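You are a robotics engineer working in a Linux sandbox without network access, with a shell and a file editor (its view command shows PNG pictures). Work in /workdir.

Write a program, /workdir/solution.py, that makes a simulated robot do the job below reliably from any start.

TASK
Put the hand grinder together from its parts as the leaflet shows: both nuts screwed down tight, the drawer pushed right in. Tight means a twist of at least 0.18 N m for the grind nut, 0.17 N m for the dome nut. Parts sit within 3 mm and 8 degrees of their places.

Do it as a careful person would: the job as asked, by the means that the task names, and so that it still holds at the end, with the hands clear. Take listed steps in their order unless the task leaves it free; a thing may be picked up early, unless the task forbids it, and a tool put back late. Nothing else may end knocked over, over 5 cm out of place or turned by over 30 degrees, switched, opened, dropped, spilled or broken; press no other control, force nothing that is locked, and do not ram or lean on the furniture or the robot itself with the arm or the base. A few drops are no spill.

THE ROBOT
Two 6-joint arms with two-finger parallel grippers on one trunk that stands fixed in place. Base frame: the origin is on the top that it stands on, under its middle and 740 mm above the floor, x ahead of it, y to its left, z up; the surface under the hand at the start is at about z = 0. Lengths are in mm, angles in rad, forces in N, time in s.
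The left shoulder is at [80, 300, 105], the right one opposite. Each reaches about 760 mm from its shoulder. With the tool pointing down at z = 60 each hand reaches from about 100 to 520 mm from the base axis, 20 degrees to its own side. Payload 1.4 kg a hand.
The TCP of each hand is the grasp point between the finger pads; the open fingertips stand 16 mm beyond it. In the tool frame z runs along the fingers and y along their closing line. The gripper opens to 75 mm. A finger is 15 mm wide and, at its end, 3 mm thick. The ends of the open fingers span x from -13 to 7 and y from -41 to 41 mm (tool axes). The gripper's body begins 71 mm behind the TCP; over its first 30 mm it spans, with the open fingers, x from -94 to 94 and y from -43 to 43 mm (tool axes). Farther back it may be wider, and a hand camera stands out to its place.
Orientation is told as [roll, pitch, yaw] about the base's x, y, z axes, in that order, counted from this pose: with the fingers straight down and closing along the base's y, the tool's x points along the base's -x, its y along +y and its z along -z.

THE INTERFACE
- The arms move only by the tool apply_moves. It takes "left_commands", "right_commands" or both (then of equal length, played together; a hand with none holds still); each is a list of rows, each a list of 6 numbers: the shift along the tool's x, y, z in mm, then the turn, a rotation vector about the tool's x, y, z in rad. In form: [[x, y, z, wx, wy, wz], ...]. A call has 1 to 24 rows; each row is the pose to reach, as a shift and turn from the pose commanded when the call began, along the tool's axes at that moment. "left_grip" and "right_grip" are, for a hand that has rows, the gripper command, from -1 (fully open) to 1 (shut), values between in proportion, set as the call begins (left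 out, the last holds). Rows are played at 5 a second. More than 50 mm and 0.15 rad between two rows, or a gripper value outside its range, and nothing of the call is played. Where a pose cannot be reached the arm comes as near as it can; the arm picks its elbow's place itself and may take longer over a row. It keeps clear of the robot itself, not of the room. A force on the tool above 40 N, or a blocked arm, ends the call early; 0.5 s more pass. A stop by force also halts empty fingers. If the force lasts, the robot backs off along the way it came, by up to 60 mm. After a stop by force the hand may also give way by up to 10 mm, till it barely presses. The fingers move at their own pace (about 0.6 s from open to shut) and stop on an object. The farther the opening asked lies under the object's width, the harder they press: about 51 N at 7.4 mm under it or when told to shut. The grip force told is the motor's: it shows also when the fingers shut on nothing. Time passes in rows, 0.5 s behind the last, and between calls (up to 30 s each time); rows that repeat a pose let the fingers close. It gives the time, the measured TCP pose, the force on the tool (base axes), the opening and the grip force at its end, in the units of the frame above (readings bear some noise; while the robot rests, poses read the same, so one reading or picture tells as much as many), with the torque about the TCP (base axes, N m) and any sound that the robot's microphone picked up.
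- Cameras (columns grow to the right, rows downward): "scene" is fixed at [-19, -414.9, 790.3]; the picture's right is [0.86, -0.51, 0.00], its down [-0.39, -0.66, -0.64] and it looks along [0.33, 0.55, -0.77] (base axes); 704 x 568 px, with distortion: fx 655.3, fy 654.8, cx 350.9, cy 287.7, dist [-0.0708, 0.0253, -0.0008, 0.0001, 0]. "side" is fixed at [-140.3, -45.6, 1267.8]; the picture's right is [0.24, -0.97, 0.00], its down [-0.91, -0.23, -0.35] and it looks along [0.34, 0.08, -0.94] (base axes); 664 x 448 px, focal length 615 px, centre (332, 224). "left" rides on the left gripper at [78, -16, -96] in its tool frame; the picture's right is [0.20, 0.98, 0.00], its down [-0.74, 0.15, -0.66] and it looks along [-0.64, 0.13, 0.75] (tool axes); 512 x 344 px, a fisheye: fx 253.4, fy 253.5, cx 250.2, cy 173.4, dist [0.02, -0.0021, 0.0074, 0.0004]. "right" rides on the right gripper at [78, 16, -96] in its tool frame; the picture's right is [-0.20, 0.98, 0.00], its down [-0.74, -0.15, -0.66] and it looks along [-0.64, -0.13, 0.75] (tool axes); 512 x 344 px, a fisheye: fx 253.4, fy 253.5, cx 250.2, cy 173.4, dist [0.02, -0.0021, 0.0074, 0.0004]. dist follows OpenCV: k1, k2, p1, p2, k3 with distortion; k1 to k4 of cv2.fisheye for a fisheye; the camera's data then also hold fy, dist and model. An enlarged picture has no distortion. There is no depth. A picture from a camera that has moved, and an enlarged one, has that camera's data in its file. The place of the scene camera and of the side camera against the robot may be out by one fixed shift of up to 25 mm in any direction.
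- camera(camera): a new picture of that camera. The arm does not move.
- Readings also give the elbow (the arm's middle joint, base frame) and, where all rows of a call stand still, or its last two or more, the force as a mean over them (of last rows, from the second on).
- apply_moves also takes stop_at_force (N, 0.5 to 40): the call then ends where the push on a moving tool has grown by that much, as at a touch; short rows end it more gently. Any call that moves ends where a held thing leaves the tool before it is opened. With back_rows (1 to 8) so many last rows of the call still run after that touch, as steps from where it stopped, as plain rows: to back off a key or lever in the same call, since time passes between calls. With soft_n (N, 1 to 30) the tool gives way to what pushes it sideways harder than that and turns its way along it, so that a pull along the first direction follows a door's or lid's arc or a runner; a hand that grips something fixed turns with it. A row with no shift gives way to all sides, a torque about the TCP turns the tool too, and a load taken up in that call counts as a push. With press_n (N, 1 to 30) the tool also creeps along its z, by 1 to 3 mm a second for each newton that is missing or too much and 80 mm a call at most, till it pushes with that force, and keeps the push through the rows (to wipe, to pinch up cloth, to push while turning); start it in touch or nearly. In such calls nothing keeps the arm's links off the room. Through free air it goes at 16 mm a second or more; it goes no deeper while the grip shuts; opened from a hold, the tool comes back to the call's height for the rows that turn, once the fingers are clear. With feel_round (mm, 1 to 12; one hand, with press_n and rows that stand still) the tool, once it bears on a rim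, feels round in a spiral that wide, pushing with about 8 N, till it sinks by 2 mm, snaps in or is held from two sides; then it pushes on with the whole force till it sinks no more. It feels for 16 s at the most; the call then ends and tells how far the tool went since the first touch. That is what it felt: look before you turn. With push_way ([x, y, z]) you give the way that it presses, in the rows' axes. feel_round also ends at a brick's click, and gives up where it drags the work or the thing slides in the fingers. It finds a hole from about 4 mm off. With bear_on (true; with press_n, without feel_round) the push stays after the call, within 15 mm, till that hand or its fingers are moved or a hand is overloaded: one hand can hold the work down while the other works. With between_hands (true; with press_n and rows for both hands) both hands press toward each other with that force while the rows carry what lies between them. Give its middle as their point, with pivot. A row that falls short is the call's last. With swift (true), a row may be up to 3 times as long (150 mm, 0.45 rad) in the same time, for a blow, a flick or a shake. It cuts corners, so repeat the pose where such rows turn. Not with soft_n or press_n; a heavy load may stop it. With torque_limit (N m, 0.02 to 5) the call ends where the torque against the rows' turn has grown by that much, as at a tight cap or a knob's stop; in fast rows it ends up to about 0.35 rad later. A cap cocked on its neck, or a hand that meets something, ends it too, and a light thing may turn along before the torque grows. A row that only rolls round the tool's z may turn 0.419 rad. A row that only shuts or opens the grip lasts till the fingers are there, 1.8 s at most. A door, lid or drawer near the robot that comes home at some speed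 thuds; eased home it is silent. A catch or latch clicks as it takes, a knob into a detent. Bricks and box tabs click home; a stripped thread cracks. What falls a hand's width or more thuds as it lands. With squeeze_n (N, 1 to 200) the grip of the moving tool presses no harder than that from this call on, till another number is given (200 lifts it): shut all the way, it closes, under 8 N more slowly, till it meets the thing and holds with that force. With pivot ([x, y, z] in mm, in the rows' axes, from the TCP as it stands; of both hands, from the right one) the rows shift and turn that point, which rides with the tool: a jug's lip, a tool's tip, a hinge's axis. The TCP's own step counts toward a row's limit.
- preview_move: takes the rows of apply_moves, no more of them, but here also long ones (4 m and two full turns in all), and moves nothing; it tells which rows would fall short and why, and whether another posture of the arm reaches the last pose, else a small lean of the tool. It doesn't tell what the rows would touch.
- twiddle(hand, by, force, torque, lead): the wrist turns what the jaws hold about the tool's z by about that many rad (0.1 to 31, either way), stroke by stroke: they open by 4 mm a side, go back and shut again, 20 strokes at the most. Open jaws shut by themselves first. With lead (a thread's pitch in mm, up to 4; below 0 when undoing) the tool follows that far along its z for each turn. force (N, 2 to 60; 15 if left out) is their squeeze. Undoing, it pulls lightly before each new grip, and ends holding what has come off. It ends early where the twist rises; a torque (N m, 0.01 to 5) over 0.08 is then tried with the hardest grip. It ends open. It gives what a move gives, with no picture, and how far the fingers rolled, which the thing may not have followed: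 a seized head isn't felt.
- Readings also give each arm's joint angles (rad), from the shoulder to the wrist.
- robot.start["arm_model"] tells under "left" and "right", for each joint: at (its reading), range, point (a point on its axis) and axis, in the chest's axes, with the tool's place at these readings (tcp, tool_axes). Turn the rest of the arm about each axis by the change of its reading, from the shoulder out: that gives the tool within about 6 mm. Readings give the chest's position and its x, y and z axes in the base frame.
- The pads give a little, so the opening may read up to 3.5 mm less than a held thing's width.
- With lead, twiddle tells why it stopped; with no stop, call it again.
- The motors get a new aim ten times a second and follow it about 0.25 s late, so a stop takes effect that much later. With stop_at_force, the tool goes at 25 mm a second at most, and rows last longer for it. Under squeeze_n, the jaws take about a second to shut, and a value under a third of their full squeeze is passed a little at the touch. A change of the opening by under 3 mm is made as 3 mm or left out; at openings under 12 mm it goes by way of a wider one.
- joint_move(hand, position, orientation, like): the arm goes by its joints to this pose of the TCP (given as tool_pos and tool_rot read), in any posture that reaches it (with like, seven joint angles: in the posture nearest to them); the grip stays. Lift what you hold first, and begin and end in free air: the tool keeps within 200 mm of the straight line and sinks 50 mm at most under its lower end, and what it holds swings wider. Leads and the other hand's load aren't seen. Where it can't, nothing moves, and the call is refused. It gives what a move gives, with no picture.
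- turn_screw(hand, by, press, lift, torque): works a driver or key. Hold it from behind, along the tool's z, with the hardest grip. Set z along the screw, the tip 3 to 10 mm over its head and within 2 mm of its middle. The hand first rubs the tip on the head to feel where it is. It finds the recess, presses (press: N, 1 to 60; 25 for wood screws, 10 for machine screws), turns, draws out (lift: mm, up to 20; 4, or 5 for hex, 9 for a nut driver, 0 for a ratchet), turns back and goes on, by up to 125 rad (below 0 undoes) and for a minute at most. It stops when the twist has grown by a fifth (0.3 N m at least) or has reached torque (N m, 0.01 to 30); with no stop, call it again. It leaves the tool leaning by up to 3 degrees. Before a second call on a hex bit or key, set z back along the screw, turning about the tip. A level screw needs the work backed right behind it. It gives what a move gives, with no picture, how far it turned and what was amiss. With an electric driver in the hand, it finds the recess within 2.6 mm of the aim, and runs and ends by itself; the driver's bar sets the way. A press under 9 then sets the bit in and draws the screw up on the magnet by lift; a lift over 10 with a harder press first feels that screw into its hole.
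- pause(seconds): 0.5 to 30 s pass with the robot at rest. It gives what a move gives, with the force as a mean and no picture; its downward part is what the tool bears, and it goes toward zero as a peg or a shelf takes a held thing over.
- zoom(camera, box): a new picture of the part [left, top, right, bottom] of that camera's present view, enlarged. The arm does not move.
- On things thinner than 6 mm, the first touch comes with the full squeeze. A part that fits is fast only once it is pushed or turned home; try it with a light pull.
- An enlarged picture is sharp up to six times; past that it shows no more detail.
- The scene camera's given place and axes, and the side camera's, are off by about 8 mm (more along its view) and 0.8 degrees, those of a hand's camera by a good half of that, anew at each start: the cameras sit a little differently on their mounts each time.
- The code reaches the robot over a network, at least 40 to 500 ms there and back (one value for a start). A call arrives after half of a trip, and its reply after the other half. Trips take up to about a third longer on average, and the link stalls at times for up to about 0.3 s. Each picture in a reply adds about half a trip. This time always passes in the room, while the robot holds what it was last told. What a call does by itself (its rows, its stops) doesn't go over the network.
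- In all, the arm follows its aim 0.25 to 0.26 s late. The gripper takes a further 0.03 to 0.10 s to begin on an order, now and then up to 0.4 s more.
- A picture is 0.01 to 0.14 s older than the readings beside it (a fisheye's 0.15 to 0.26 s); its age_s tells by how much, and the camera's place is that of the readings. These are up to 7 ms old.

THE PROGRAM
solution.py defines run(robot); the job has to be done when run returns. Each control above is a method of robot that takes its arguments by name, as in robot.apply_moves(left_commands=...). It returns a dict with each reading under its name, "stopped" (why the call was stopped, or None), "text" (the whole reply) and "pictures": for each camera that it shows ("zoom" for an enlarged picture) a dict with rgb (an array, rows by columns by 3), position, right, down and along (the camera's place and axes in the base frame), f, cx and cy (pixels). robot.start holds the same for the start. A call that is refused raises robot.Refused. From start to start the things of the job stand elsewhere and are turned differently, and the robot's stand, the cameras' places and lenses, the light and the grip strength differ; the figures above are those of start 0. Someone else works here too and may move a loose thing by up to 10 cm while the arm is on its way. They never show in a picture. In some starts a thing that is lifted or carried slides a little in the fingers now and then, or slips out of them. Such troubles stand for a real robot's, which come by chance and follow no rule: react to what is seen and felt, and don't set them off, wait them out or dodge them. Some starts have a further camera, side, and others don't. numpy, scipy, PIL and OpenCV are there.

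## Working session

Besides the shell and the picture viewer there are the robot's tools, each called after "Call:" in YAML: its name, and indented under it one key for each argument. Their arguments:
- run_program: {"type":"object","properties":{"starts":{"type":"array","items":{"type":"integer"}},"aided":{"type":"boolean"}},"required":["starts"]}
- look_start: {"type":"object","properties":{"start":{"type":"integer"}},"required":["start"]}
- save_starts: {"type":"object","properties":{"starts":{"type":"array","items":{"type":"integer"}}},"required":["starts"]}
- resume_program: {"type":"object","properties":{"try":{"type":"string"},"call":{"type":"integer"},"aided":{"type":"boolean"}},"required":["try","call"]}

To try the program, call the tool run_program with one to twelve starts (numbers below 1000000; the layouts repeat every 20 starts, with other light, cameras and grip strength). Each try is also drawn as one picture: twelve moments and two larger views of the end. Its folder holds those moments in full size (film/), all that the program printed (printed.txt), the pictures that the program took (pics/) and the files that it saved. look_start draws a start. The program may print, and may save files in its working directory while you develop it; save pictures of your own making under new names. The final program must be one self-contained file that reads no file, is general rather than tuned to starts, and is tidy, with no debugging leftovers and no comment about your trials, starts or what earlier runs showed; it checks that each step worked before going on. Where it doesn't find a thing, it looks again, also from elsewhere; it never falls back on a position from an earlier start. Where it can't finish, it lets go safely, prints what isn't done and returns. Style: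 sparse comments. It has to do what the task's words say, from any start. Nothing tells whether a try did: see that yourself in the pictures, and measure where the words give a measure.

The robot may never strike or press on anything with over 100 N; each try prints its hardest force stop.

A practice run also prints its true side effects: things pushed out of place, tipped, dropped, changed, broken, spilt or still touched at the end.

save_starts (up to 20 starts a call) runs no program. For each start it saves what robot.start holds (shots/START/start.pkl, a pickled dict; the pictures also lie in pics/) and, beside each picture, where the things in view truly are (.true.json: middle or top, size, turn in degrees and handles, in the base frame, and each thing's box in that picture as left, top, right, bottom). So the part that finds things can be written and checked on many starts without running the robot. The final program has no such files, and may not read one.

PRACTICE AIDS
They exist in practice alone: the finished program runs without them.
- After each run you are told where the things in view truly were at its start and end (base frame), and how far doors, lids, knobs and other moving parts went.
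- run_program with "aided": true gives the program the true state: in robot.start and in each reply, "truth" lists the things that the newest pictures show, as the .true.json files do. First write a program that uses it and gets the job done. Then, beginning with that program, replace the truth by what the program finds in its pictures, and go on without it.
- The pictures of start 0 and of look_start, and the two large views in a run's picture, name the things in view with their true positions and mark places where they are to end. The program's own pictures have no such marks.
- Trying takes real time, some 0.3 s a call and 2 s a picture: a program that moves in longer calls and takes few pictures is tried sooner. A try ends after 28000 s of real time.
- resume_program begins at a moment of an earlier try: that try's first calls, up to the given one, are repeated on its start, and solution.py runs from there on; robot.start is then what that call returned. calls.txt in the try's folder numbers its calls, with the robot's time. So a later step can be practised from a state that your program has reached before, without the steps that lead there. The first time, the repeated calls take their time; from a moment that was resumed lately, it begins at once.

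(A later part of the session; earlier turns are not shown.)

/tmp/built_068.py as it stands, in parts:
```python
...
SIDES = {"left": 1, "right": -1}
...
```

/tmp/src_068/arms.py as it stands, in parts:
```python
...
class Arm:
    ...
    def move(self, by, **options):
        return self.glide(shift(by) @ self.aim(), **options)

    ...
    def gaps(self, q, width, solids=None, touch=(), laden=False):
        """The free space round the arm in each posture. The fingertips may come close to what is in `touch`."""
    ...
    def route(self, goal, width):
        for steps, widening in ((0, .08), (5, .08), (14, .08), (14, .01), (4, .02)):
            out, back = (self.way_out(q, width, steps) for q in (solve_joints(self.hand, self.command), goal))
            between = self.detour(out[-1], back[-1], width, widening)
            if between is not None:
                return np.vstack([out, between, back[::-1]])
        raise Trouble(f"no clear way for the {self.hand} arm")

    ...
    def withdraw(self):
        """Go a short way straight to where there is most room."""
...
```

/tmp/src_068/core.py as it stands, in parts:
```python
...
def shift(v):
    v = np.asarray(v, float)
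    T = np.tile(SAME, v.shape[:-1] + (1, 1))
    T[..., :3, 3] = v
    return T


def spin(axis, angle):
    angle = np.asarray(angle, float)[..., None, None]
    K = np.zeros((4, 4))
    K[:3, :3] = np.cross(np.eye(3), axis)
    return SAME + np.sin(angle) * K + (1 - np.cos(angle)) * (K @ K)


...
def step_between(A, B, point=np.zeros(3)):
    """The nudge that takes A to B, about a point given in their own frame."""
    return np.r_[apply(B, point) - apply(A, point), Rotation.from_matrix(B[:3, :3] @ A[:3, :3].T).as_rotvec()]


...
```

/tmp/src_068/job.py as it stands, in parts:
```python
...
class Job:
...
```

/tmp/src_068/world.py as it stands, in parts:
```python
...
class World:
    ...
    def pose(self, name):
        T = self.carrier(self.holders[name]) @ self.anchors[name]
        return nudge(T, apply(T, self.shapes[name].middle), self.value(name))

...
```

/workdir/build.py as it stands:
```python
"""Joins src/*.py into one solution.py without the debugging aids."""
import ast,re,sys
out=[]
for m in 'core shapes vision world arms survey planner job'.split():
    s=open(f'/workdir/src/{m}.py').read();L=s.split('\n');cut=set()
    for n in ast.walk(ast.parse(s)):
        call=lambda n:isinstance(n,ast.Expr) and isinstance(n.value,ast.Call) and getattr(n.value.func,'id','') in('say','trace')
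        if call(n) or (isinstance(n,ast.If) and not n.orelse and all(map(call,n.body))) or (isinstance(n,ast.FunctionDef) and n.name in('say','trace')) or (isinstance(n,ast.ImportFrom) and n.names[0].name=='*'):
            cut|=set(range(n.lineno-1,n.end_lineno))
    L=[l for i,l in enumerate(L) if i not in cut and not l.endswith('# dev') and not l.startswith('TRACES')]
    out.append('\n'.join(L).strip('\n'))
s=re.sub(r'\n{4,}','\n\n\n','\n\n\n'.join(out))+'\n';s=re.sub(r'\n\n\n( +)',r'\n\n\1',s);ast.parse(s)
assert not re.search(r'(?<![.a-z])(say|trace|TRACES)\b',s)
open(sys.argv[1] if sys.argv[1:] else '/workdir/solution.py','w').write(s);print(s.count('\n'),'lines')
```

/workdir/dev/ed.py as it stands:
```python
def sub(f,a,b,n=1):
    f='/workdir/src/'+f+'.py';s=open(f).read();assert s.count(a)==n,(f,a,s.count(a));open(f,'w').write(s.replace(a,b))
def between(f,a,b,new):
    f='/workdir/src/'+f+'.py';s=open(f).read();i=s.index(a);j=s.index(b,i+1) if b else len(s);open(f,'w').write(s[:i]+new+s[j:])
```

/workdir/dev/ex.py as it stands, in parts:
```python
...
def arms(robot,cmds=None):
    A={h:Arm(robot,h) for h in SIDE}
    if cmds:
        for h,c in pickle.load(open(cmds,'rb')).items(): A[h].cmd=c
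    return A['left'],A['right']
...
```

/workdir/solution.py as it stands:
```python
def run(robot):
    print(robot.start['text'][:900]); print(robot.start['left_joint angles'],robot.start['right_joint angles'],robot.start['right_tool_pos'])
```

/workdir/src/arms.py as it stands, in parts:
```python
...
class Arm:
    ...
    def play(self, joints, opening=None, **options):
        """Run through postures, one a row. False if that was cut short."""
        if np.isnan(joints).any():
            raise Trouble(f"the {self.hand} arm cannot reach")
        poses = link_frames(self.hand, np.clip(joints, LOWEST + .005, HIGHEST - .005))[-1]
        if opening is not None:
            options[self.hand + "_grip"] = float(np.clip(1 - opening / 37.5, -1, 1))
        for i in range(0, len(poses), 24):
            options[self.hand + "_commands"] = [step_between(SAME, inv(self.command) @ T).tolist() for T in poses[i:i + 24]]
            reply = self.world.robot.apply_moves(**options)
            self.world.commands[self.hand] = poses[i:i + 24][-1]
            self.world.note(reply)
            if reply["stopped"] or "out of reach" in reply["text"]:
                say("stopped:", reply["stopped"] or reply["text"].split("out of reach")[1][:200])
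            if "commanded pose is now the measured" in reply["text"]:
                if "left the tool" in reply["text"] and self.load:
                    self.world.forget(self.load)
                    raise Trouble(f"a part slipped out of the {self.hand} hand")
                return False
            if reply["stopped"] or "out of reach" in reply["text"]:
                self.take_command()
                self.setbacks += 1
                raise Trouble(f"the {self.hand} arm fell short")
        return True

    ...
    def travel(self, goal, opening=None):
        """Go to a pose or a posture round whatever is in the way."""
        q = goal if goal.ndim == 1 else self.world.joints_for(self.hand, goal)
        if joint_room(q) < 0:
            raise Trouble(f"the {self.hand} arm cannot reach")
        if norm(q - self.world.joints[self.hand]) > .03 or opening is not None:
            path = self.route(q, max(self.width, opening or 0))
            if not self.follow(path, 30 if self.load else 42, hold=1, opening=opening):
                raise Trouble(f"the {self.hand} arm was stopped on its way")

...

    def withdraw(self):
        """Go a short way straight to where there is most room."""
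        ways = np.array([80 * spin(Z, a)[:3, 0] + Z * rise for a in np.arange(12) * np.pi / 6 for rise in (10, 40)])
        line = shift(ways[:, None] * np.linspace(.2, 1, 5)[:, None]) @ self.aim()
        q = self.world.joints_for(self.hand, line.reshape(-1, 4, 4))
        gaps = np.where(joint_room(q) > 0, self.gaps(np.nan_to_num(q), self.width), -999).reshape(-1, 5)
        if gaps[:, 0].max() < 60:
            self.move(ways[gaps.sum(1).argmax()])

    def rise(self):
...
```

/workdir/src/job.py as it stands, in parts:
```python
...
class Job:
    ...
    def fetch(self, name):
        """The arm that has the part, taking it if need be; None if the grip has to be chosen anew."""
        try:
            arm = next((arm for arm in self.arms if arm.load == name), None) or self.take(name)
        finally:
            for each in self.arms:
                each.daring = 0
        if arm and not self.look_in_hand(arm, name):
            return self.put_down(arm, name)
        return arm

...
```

Call:
resume_program:
  try: "068_start163"
  call: 105

```text
start 163: the program ran to its end; ended at 250 s after 0 calls; force stops 0; side effects: boxmill cone is still touched; picture: runs/069_start163/film.png
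truly, at the start (base frame, mm): hand grinder body middle [384.0, 58.0, 93.0], turned 163.0 degrees; cone burr middle [147.0, 273.0, 16.0], turned 70.0 degrees; ring burr middle [188.0, 8.0, 20.0], turned 110.0 degrees; copper hopper middle [380.0, 239.0, 36.0], turned -138.0 degrees; lock ring middle [246.0, 110.0, 15.0], turned -115.0 degrees; hand grinder crank middle [303.0, -110.0, 28.0], turned -84.0 degrees; hand grinder drawer middle [409.0, -108.0, 31.0], turned -84.0 degrees; grind nut middle [123.0, 4.0, 5.0], turned -39.0 degrees; dome nut middle [147.0, -175.0, 11.0], turned -119.0 degrees; green staff t-shirt middle [333.0, 533.0, 40.0], its own corners (two of the hem, then the upper outer ends) [[410.0, 434.0, 2.0], [213.0, 535.0, 2.0], [220.0, 519.0, 19.0], [385.0, 541.0, 1.0]], the middle of its top edge [254.0, 580.0, 11.0], 14% lying open; grinder leaflet middle [588.0, 114.0, 133.0], turned -87.0 degrees; grinder parts board middle [323.0, 50.0, 5.0], turned -84.0 degrees; label roll middle [767.0, 443.0, 189.0], turned 96.0 degrees; coffee filter bag middle [793.0, 211.0, 168.0], turned 108.0 degrees
truly, at the end (base frame, mm): hand grinder body middle [401.0, 61.0, 93.0], turned -121.0 degrees; cone burr middle [132.0, 250.0, 15.0], turned 70.0 degrees; ring burr middle [188.0, 8.0, 20.0], turned 110.0 degrees; copper hopper middle [380.0, 239.0, 36.0], turned -138.0 degrees; lock ring middle [246.0, 110.0, 15.0], turned -115.0 degrees; hand grinder crank middle [303.0, -110.0, 28.0], turned -84.0 degrees; hand grinder drawer middle [409.0, -108.0, 31.0], turned -84.0 degrees; grind nut middle [123.0, 4.0, 5.0], turned -39.0 degrees; dome nut middle [147.0, -175.0, 11.0], turned -119.0 degrees; grinder parts board middle [323.0, 50.0,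 5.0], turned -84.0 degrees; green staff t-shirt middle [333.0, 533.0, 40.0], its own corners (two of the hem, then the upper outer ends) [[410.0, 434.0, 2.0], [213.0, 535.0, 2.0], [220.0, 519.0, 19.0], [385.0, 541.0, 1.0]], the middle of its top edge [254.0, 580.0, 11.0], 14% lying open; grinder leaflet middle [588.0, 114.0, 133.0], turned -87.0 degrees
t: 250.2
left_tool_pos: [277.0, 234.8, 377.1]
left_tool_rot: [-0.775, 0.777, 1.588]
left_ft_force: [0.6, -0.8, 1.0]
left_wrist_torque: [0.06, -0.04, 0.01]
left_width: 75.1
left_grip_force: 0.1
left_joint angles: [-0.449, -0.6, 0.0, 1.698, 1.346, 0.728, 1.794]
left_elbow: [-56.0, 243.9, 323.0]
right_tool_pos: [130.0, 258.6, 42.7]
right_tool_rot: [-0.082, -0.698, 2.628]
right_ft_force: [4.2, 12.2, 2.5]
right_wrist_torque: [-0.06, 0.0, 0.01]
right_width: 27.0
right_grip_force: 23.2
right_joint angles: [1.328, 1.098, 0.0, 0.543, 1.185, 0.934, -1.166]
right_elbow: [121.1, -52.9, 225.1]
right hand out of reach, approached as far as the arm can: row 1 (row 1: the arm would meet the other arm; short by 12.0 mm and 0.105 rad)
right joints allow a turn about the tool's z of: [0.0, 0.0]
chest position: [0.0, -0.1, 105.0]
chest axes: [[1.0, 0.0, 0.0], [0.0, 1.0, 0.0], [0.0, 0.0, 1.0]]
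[-0.449, -0.6, 0.0, 1.698, 1.346, 0.728, 1.794] [1.328, 1.098, 0.0, 0.543, 1.185, 0.934, -1.166] [130.0, 258.6, 42.7]
```

```bash
cd /workdir; PYTHONPATH=dev python3 - <<'E'
from ed import *
sub('arms','''    daring = 0
''','''    daring, cornered = 0, False
''')
sub('arms','''                self.setbacks += 1
''','''                self.setbacks, self.cornered = self.setbacks + 1, "would meet" in reply["text"]
''')
sub('arms','''            path = self.route(q, max(self.width, opening or 0))
''','''            if self.cornered:
                self.withdraw(.4 * (X + Y * SIDES[self.hand] + .2 * self.setbacks * self.rng.normal(size=3)))
                self.cornered = False
            path = self.route(q, max(self.width, opening or 0))
''')
sub('arms','''    def withdraw(self):
        """Go a short way straight to where there is most room."""''','''    def withdraw(self, bias=0 * X):
        """Go a short way straight to where there is most room, by preference along the bias."""''')
sub('arms','self.gaps(np.nan_to_num(q), self.width), -999)','self.gaps(np.nan_to_num(q), self.width, laden=True), -999)')
sub('arms','''            self.move(ways[gaps.sum(1).argmax()])
''','''            say("withdraw", self.hand, ways[(gaps.sum(1) + ways @ bias).argmax()], gaps[(gaps.sum(1) + ways @ bias).argmax()])
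            self.move(ways[(gaps.sum(1) + ways @ bias).argmax()])
''')
E
dev/stub - - 3; cat solution.py
```

```text
import sys;sys.path.insert(0,'/workdir/dev')
import live
def run(robot): live.quiet(robot,stop=3)
```

Call:
run_program:
  starts: [163,161]

```text
start 163: the program ran to its end; ended at 308 s after 130 calls; force stops 0; side effects: none; picture: runs/070_start163/film.png
truly, at the start (base frame, mm): hand grinder body middle [384.0, 58.0, 93.0], turned 163.0 degrees; cone burr middle [147.0, 273.0, 16.0], turned 70.0 degrees; ring burr middle [188.0, 8.0, 20.0], turned 110.0 degrees; copper hopper middle [380.0, 239.0, 36.0], turned -138.0 degrees; lock ring middle [246.0, 110.0, 15.0], turned -115.0 degrees; hand grinder crank middle [303.0, -110.0, 28.0], turned -84.0 degrees; hand grinder drawer middle [409.0, -108.0, 31.0], turned -84.0 degrees; grind nut middle [123.0, 4.0, 5.0], turned -39.0 degrees; dome nut middle [147.0, -175.0, 11.0], turned -119.0 degrees; green staff t-shirt middle [333.0, 533.0, 40.0], its own corners (two of the hem, then the upper outer ends) [[410.0, 434.0, 2.0], [213.0, 535.0, 2.0], [220.0, 519.0, 19.0], [385.0, 541.0, 1.0]], the middle of its top edge [254.0, 580.0, 11.0], 14% lying open; grinder leaflet middle [588.0, 114.0, 133.0], turned -87.0 degrees; grinder parts board middle [323.0, 50.0, 5.0], turned -84.0 degrees; label roll middle [767.0, 443.0, 189.0], turned 96.0 degrees; coffee filter bag middle [793.0, 211.0, 168.0], turned 108.0 degrees
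truly, at the end (base frame, mm): hand grinder body middle [384.0, 58.0, 93.0], turned 163.0 degrees; cone burr middle [386.0, 62.0, 85.0], turned 158.0 degrees; ring burr middle [385.0, 63.0, 84.0], turned 139.0 degrees; copper hopper middle [380.0, 239.0, 36.0], turned -138.0 degrees; lock ring middle [246.0, 110.0, 15.0], turned -115.0 degrees; hand grinder crank middle [303.0, -110.0, 28.0], turned -84.0 degrees; hand grinder drawer middle [409.0, -108.0, 31.0], turned -84.0 degrees; grind nut middle [123.0, 4.0, 5.0], turned -39.0 degrees; dome nut middle [147.0, -175.0, 11.0], turned -119.0 degrees; grinder parts board middle [323.0, 50.0, 5.0], turned -84.0 degrees; grinder leaflet middle [588.0, 114.0, 133.0], turned -87.0 degrees; coffee filter bag middle [793.0, 211.0, 168.0], turned 108.0 degrees
Trying again: the right arm fell short
#### step 3 fit ('hopper',) call 130 cpu 211

start 161: the program ran to its end; ended at 331 s after 156 calls; force stops 0; side effects: none; picture: runs/070_start161/film.png
truly, at the start (base frame, mm): hand grinder body middle [390.0, 163.0, 93.0], turned 24.0 degrees; cone burr middle [464.0, 359.0, 14.0], turned -92.0 degrees; ring burr middle [226.0, 167.0, 20.0], turned -160.0 degrees; copper hopper middle [259.0, 383.0, 36.0], turned -59.0 degrees; lock ring middle [279.0, 62.0, 15.0], turned -94.0 degrees; hand grinder crank middle [182.0, 39.0, 18.0], turned -80.0 degrees; hand grinder drawer middle [383.0, -21.0, 31.0], turned 126.0 degrees; grind nut middle [246.0, 103.0, 15.0], turned 22.0 degrees; dome nut middle [280.0, -81.0, 20.0], turned 62.0 degrees; grinder parts board middle [320.0, 169.0, 5.0], turned -85.0 degrees; grinder leaflet middle [588.0, 194.0, 133.0], turned -85.0 degrees; green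 staff t-shirt middle [335.0, 626.0, 40.0], its own corners (two of the hem, then the upper outer ends) [[410.0, 525.0, 2.0], [214.0, 629.0, 2.0], [222.0, 613.0, 19.0], [387.0, 633.0, 1.0]], the middle of its top edge [257.0, 674.0, 11.0], 14% lying open; coffee filter bag middle [790.0, 296.0, 168.0], turned 107.0 degrees; label roll middle [768.0, 528.0, 189.0], turned 95.0 degrees
truly, at the end (base frame, mm): hand grinder body middle [390.0, 163.0, 93.0], turned 24.0 degrees; cone burr middle [391.0, 159.0, 85.0], turned 23.0 degrees; ring burr middle [391.0, 159.0, 84.0], turned -170.0 degrees; copper hopper middle [259.0, 383.0, 36.0], turned -59.0 degrees; lock ring middle [279.0, 62.0, 15.0], turned -94.0 degrees; hand grinder crank middle [182.0, 39.0, 18.0], turned -80.0 degrees; hand grinder drawer middle [383.0, -21.0, 31.0], turned 126.0 degrees; grind nut middle [246.0, 103.0, 15.0], turned 22.0 degrees; dome nut middle [280.0, -81.0, 20.0], turned 62.0 degrees; grinder parts board middle [320.0, 169.0, 5.0], turned -85.0 degrees; grinder leaflet middle [588.0, 194.0, 133.0], turned -85.0 degrees; coffee filter bag middle [790.0, 296.0, 168.0], turned 107.0 degrees
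Trying again: the ring burr is not where it was
#### step 3 fit ('hopper',) call 156 cpu 148
```

```bash
cd /workdir; cp /tmp/built_068.py solution.py; for s in 163 161; do grep -E '^(####|Trying|stopped|withdraw|Stopped|Trace|seat)' runs/070_start$s/log.txt | cut -c1-190; done
```

```text
withdraw right [-69.28  40.    10.  ] [45.36 47.61 49.45 50.95 52.2 ]
withdraw left [-69.28 -40.    10.  ] [50.9  52.91 54.54 55.87 56.96]
#### step 0 turn_body () call 45 cpu 70
#### step 1 fit ('cone burr',) call 45 cpu 70
stopped: , approached as far as the arm can: row 7 (row 7: the arm would meet the other arm; short by 11.0 mm and 0.035 rad)
Trying again: the right arm fell short
withdraw right [ -0. -80.  10.] [22.41 23.27 26.   30.42 32.84]
stopped: , approached as far as the arm can: row 3 (row 3: the arm would meet the other arm; short by 19.0 mm and 0.017 rad)
Trying again: the right arm fell short
withdraw right [ 69.28 -40.    10.  ] [22.93 32.13 41.44 38.94 35.77]
seat cone burr ['ri', 'le', 'sc', 'si'] <c82 c70 c82 c80 c82 c70 c82 c79 c82 c70 c82 c78 c82 c81 c79 c69> [-0.03  0.72  1.57  0.  ] 0.51
#### step 2 fit ('ring burr',) call 93 cpu 201
seat ring burr ['ri', 'sc', 'si'] <b68 b66 b82!17 r71 r81 r00 r81 r72 r00> [0.62 0.66 1.02 0.  ] 1.65
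#### step 3 fit ('hopper',) call 130 cpu 211
withdraw right [-69.28  40.    10.  ] [42.31 44.63 46.52 48.07 49.37]
withdraw left [-69.28 -40.    10.  ] [45.24 47.4  49.15 50.57 51.75]
#### step 0 turn_body () call 45 cpu 69
#### step 1 fit ('cone burr',) call 45 cpu 70
seat cone burr ['le', 'sc', 'si'] <b66 b75 b70 c73 c00 c74 c73 c00 c74 c72 c00 c75 c75 c72 c00> [2.06 0.79 0.75 0.  ] 1.83
#### step 2 fit ('ring burr',) call 112 cpu 130
Trying again: the ring burr is not where it was
seat ring burr ['ri', 'sc', 'si'] <b71 b70 b80 r65 r76 r00 r66 r76 r00 r76 r66 r00> [0.8  0.64 1.08 0.  ] 1.86
#### step 3 fit ('hopper',) call 156 cpu 148
```

```bash
cd /workdir; cat > solution.py <<'E'
import sys;sys.path.insert(0,'/workdir/src')
from job import *
def run(robot):
    J=Job(robot);arm=J.arms[1];o=[]
    for a in range(0,360,30):
        for rise in (10,40):
            way=80*spin(Z,a*DEG)[:3,0]+Z*rise
            rows=[step_between(SAME,inv(arm.command)@shift(way*t)@arm.command).tolist() for t in np.linspace(1/6,1,6)]
            if 'would meet' not in robot.preview_move(right_commands=rows)['text']: o.append((a,rise))
    print('free',o)
    for arm.setbacks in (1,2,3):
        try:
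            arm.withdraw(.6*X+.2*Y*SIDES[arm.hand]+.08*arm.setbacks*arm.rng.normal(size=3));print('out',arm.pose[:3,3],arm.width);break
        except Trouble as t: print(t)
E
```

```text
(no output)
```

Call:
resume_program:
  try: "068_start163"
  call: 105

```text
start 163: the program crashed; ended at 250 s after 0 calls; force stops 0; side effects: boxmill cone is still touched; picture: runs/071_start163/film.png
truly, at the start (base frame, mm): hand grinder body middle [384.0, 58.0, 93.0], turned 163.0 degrees; cone burr middle [147.0, 273.0, 16.0], turned 70.0 degrees; ring burr middle [188.0, 8.0, 20.0], turned 110.0 degrees; copper hopper middle [380.0, 239.0, 36.0], turned -138.0 degrees; lock ring middle [246.0, 110.0, 15.0], turned -115.0 degrees; hand grinder crank middle [303.0, -110.0, 28.0], turned -84.0 degrees; hand grinder drawer middle [409.0, -108.0, 31.0], turned -84.0 degrees; grind nut middle [123.0, 4.0, 5.0], turned -39.0 degrees; dome nut middle [147.0, -175.0, 11.0], turned -119.0 degrees; green staff t-shirt middle [333.0, 533.0, 40.0], its own corners (two of the hem, then the upper outer ends) [[410.0, 434.0, 2.0], [213.0, 535.0, 2.0], [220.0, 519.0, 19.0], [385.0, 541.0, 1.0]], the middle of its top edge [254.0, 580.0, 11.0], 14% lying open; grinder leaflet middle [588.0, 114.0, 133.0], turned -87.0 degrees; grinder parts board middle [323.0, 50.0, 5.0], turned -84.0 degrees; label roll middle [767.0, 443.0, 189.0], turned 96.0 degrees; coffee filter bag middle [793.0, 211.0, 168.0], turned 108.0 degrees
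truly, at the end (base frame, mm): hand grinder body middle [401.0, 61.0, 93.0], turned -121.0 degrees; cone burr middle [132.0, 250.0, 15.0], turned 70.0 degrees; ring burr middle [188.0, 8.0, 20.0], turned 110.0 degrees; copper hopper middle [380.0, 239.0, 36.0], turned -138.0 degrees; lock ring middle [246.0, 110.0, 15.0], turned -115.0 degrees; hand grinder crank middle [303.0, -110.0, 28.0], turned -84.0 degrees; hand grinder drawer middle [409.0, -108.0, 31.0], turned -84.0 degrees; grind nut middle [123.0, 4.0, 5.0], turned -39.0 degrees; dome nut middle [147.0, -175.0, 11.0], turned -119.0 degrees; grinder parts board middle [323.0, 50.0, 5.0], turned -84.0 degrees; green staff t-shirt middle [333.0, 533.0, 40.0], its own corners (two of the hem, then the upper outer ends) [[410.0, 434.0, 2.0], [213.0, 535.0, 2.0], [220.0, 519.0, 19.0], [385.0, 541.0, 1.0]], the middle of its top edge [254.0, 580.0, 11.0], 14% lying open; grinder leaflet middle [588.0, 114.0, 133.0], turned -87.0 degrees
Traceback (most recent call last):
  File "solution.py", line 4, in run
    J=Job(robot);arm=J.arms[1];o=[]
  File "/workdir/src/job.py", line 17, in __init__
    self.world = World(robot)
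                 ~~~~~^^^^^^^
  File "/workdir/src/world.py", line 40, in __init__
    self.mounts[hand] = inv(read_tool(robot.start, hand)) @ self.mounts[hand]
                                                            ~~~~~~~~~~~^^^^^^
KeyError: 'left'
```

```bash
cd /workdir; sed -i "s/^    J=Job(robot);/    robot.start['pictures']={c:robot.camera(camera=c)['pictures'][c] for c in SIDES};J=Job(robot);/" solution.py
```

```text
(no output)
```

Call:
resume_program:
  try: "068_start163"
  call: 105

```text
start 163: the program ran to its end; ended at 258 s after 29 calls; force stops 0; side effects: boxmill cone is still touched; picture: runs/072_start163/film.png
truly, at the start (base frame, mm): hand grinder body middle [384.0, 58.0, 93.0], turned 163.0 degrees; cone burr middle [147.0, 273.0, 16.0], turned 70.0 degrees; ring burr middle [188.0, 8.0, 20.0], turned 110.0 degrees; copper hopper middle [380.0, 239.0, 36.0], turned -138.0 degrees; lock ring middle [246.0, 110.0, 15.0], turned -115.0 degrees; hand grinder crank middle [303.0, -110.0, 28.0], turned -84.0 degrees; hand grinder drawer middle [409.0, -108.0, 31.0], turned -84.0 degrees; grind nut middle [123.0, 4.0, 5.0], turned -39.0 degrees; dome nut middle [147.0, -175.0, 11.0], turned -119.0 degrees; green staff t-shirt middle [333.0, 533.0, 40.0], its own corners (two of the hem, then the upper outer ends) [[410.0, 434.0, 2.0], [213.0, 535.0, 2.0], [220.0, 519.0, 19.0], [385.0, 541.0, 1.0]], the middle of its top edge [254.0, 580.0, 11.0], 14% lying open; grinder leaflet middle [588.0, 114.0, 133.0], turned -87.0 degrees; grinder parts board middle [323.0, 50.0, 5.0], turned -84.0 degrees; label roll middle [767.0, 443.0, 189.0], turned 96.0 degrees; coffee filter bag middle [793.0, 211.0,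 168.0], turned 108.0 degrees
truly, at the end (base frame, mm): hand grinder body middle [401.0, 61.0, 93.0], turned -121.0 degrees; cone burr middle [130.0, 169.0, 22.0], turned 70.0 degrees; ring burr middle [188.0, 8.0, 20.0], turned 110.0 degrees; copper hopper middle [380.0, 239.0, 36.0], turned -138.0 degrees; lock ring middle [246.0, 110.0, 15.0], turned -115.0 degrees; hand grinder crank middle [303.0, -110.0, 28.0], turned -84.0 degrees; hand grinder drawer middle [409.0, -108.0, 31.0], turned -84.0 degrees; grind nut middle [123.0, 4.0, 5.0], turned -39.0 degrees; dome nut middle [147.0, -175.0, 11.0], turned -119.0 degrees; grinder parts board middle [323.0, 50.0, 5.0], turned -84.0 degrees; green staff t-shirt middle [333.0, 533.0, 40.0], its own corners (two of the hem, then the upper outer ends) [[410.0, 434.0, 2.0], [213.0, 535.0, 2.0], [220.0, 519.0, 19.0], [385.0, 541.0, 1.0]], the middle of its top edge [254.0, 580.0, 11.0], 14% lying open; grinder leaflet middle [588.0, 114.0, 133.0], turned -87.0 degrees
free [(0, 10), (0, 40), (30, 10), (30, 40), (60, 10), (60, 40), (270, 10), (270, 40), (300, 10), (300, 40), (330, 10), (330, 40)]
withdraw right [ -0. -80.  10.] [-4.98  2.18  9.68 17.45 25.82]
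out [130.4 177.2  47.1] 27.0
```

```bash
cd /workdir; PYTHONPATH=dev python3 - <<'E'
from ed import *
sub('arms','self.withdraw(.4 * (X + Y * SIDES[self.hand] + .2 * self.setbacks * self.rng.normal(size=3)))','self.withdraw(self.rng.normal([.45, .2 * SIDES[self.hand], .3], .1 * min(self.setbacks, 4)))')
E
python3 build.py; python3 dev/lint.py | tail -4; cp solution.py /tmp/built_073.py; diff /tmp/built_068.py solution.py | grep '^>' | cut -c1-150; python3 -c "import solution"; grep -n -E 'open\(|pickle|truth|\.load\(' solution.py
```

```text
2058 lines
unused globals set()
unused attrs set()
unknown attrs {'WANDER'}
longest [139, 140, 142, 144, 148] double blanks in class 0
>     daring, cornered = 0, False
>                 self.setbacks, self.cornered = self.setbacks + 1, "would meet" in reply["text"]
>             if self.cornered:
>                 self.withdraw(self.rng.normal([.45, .2 * SIDES[self.hand], .3], .1 * min(self.setbacks, 4)))
>                 self.cornered = False
>     def withdraw(self, bias=0 * X):
>         """Go a short way straight to where there is most room, by preference along the bias."""
>         gaps = np.where(joint_room(q) > 0, self.gaps(np.nan_to_num(q), self.width, laden=True), -999).reshape(-1, 5)
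>             self.move(ways[(gaps.sum(1) + ways @ bias).argmax()])
```

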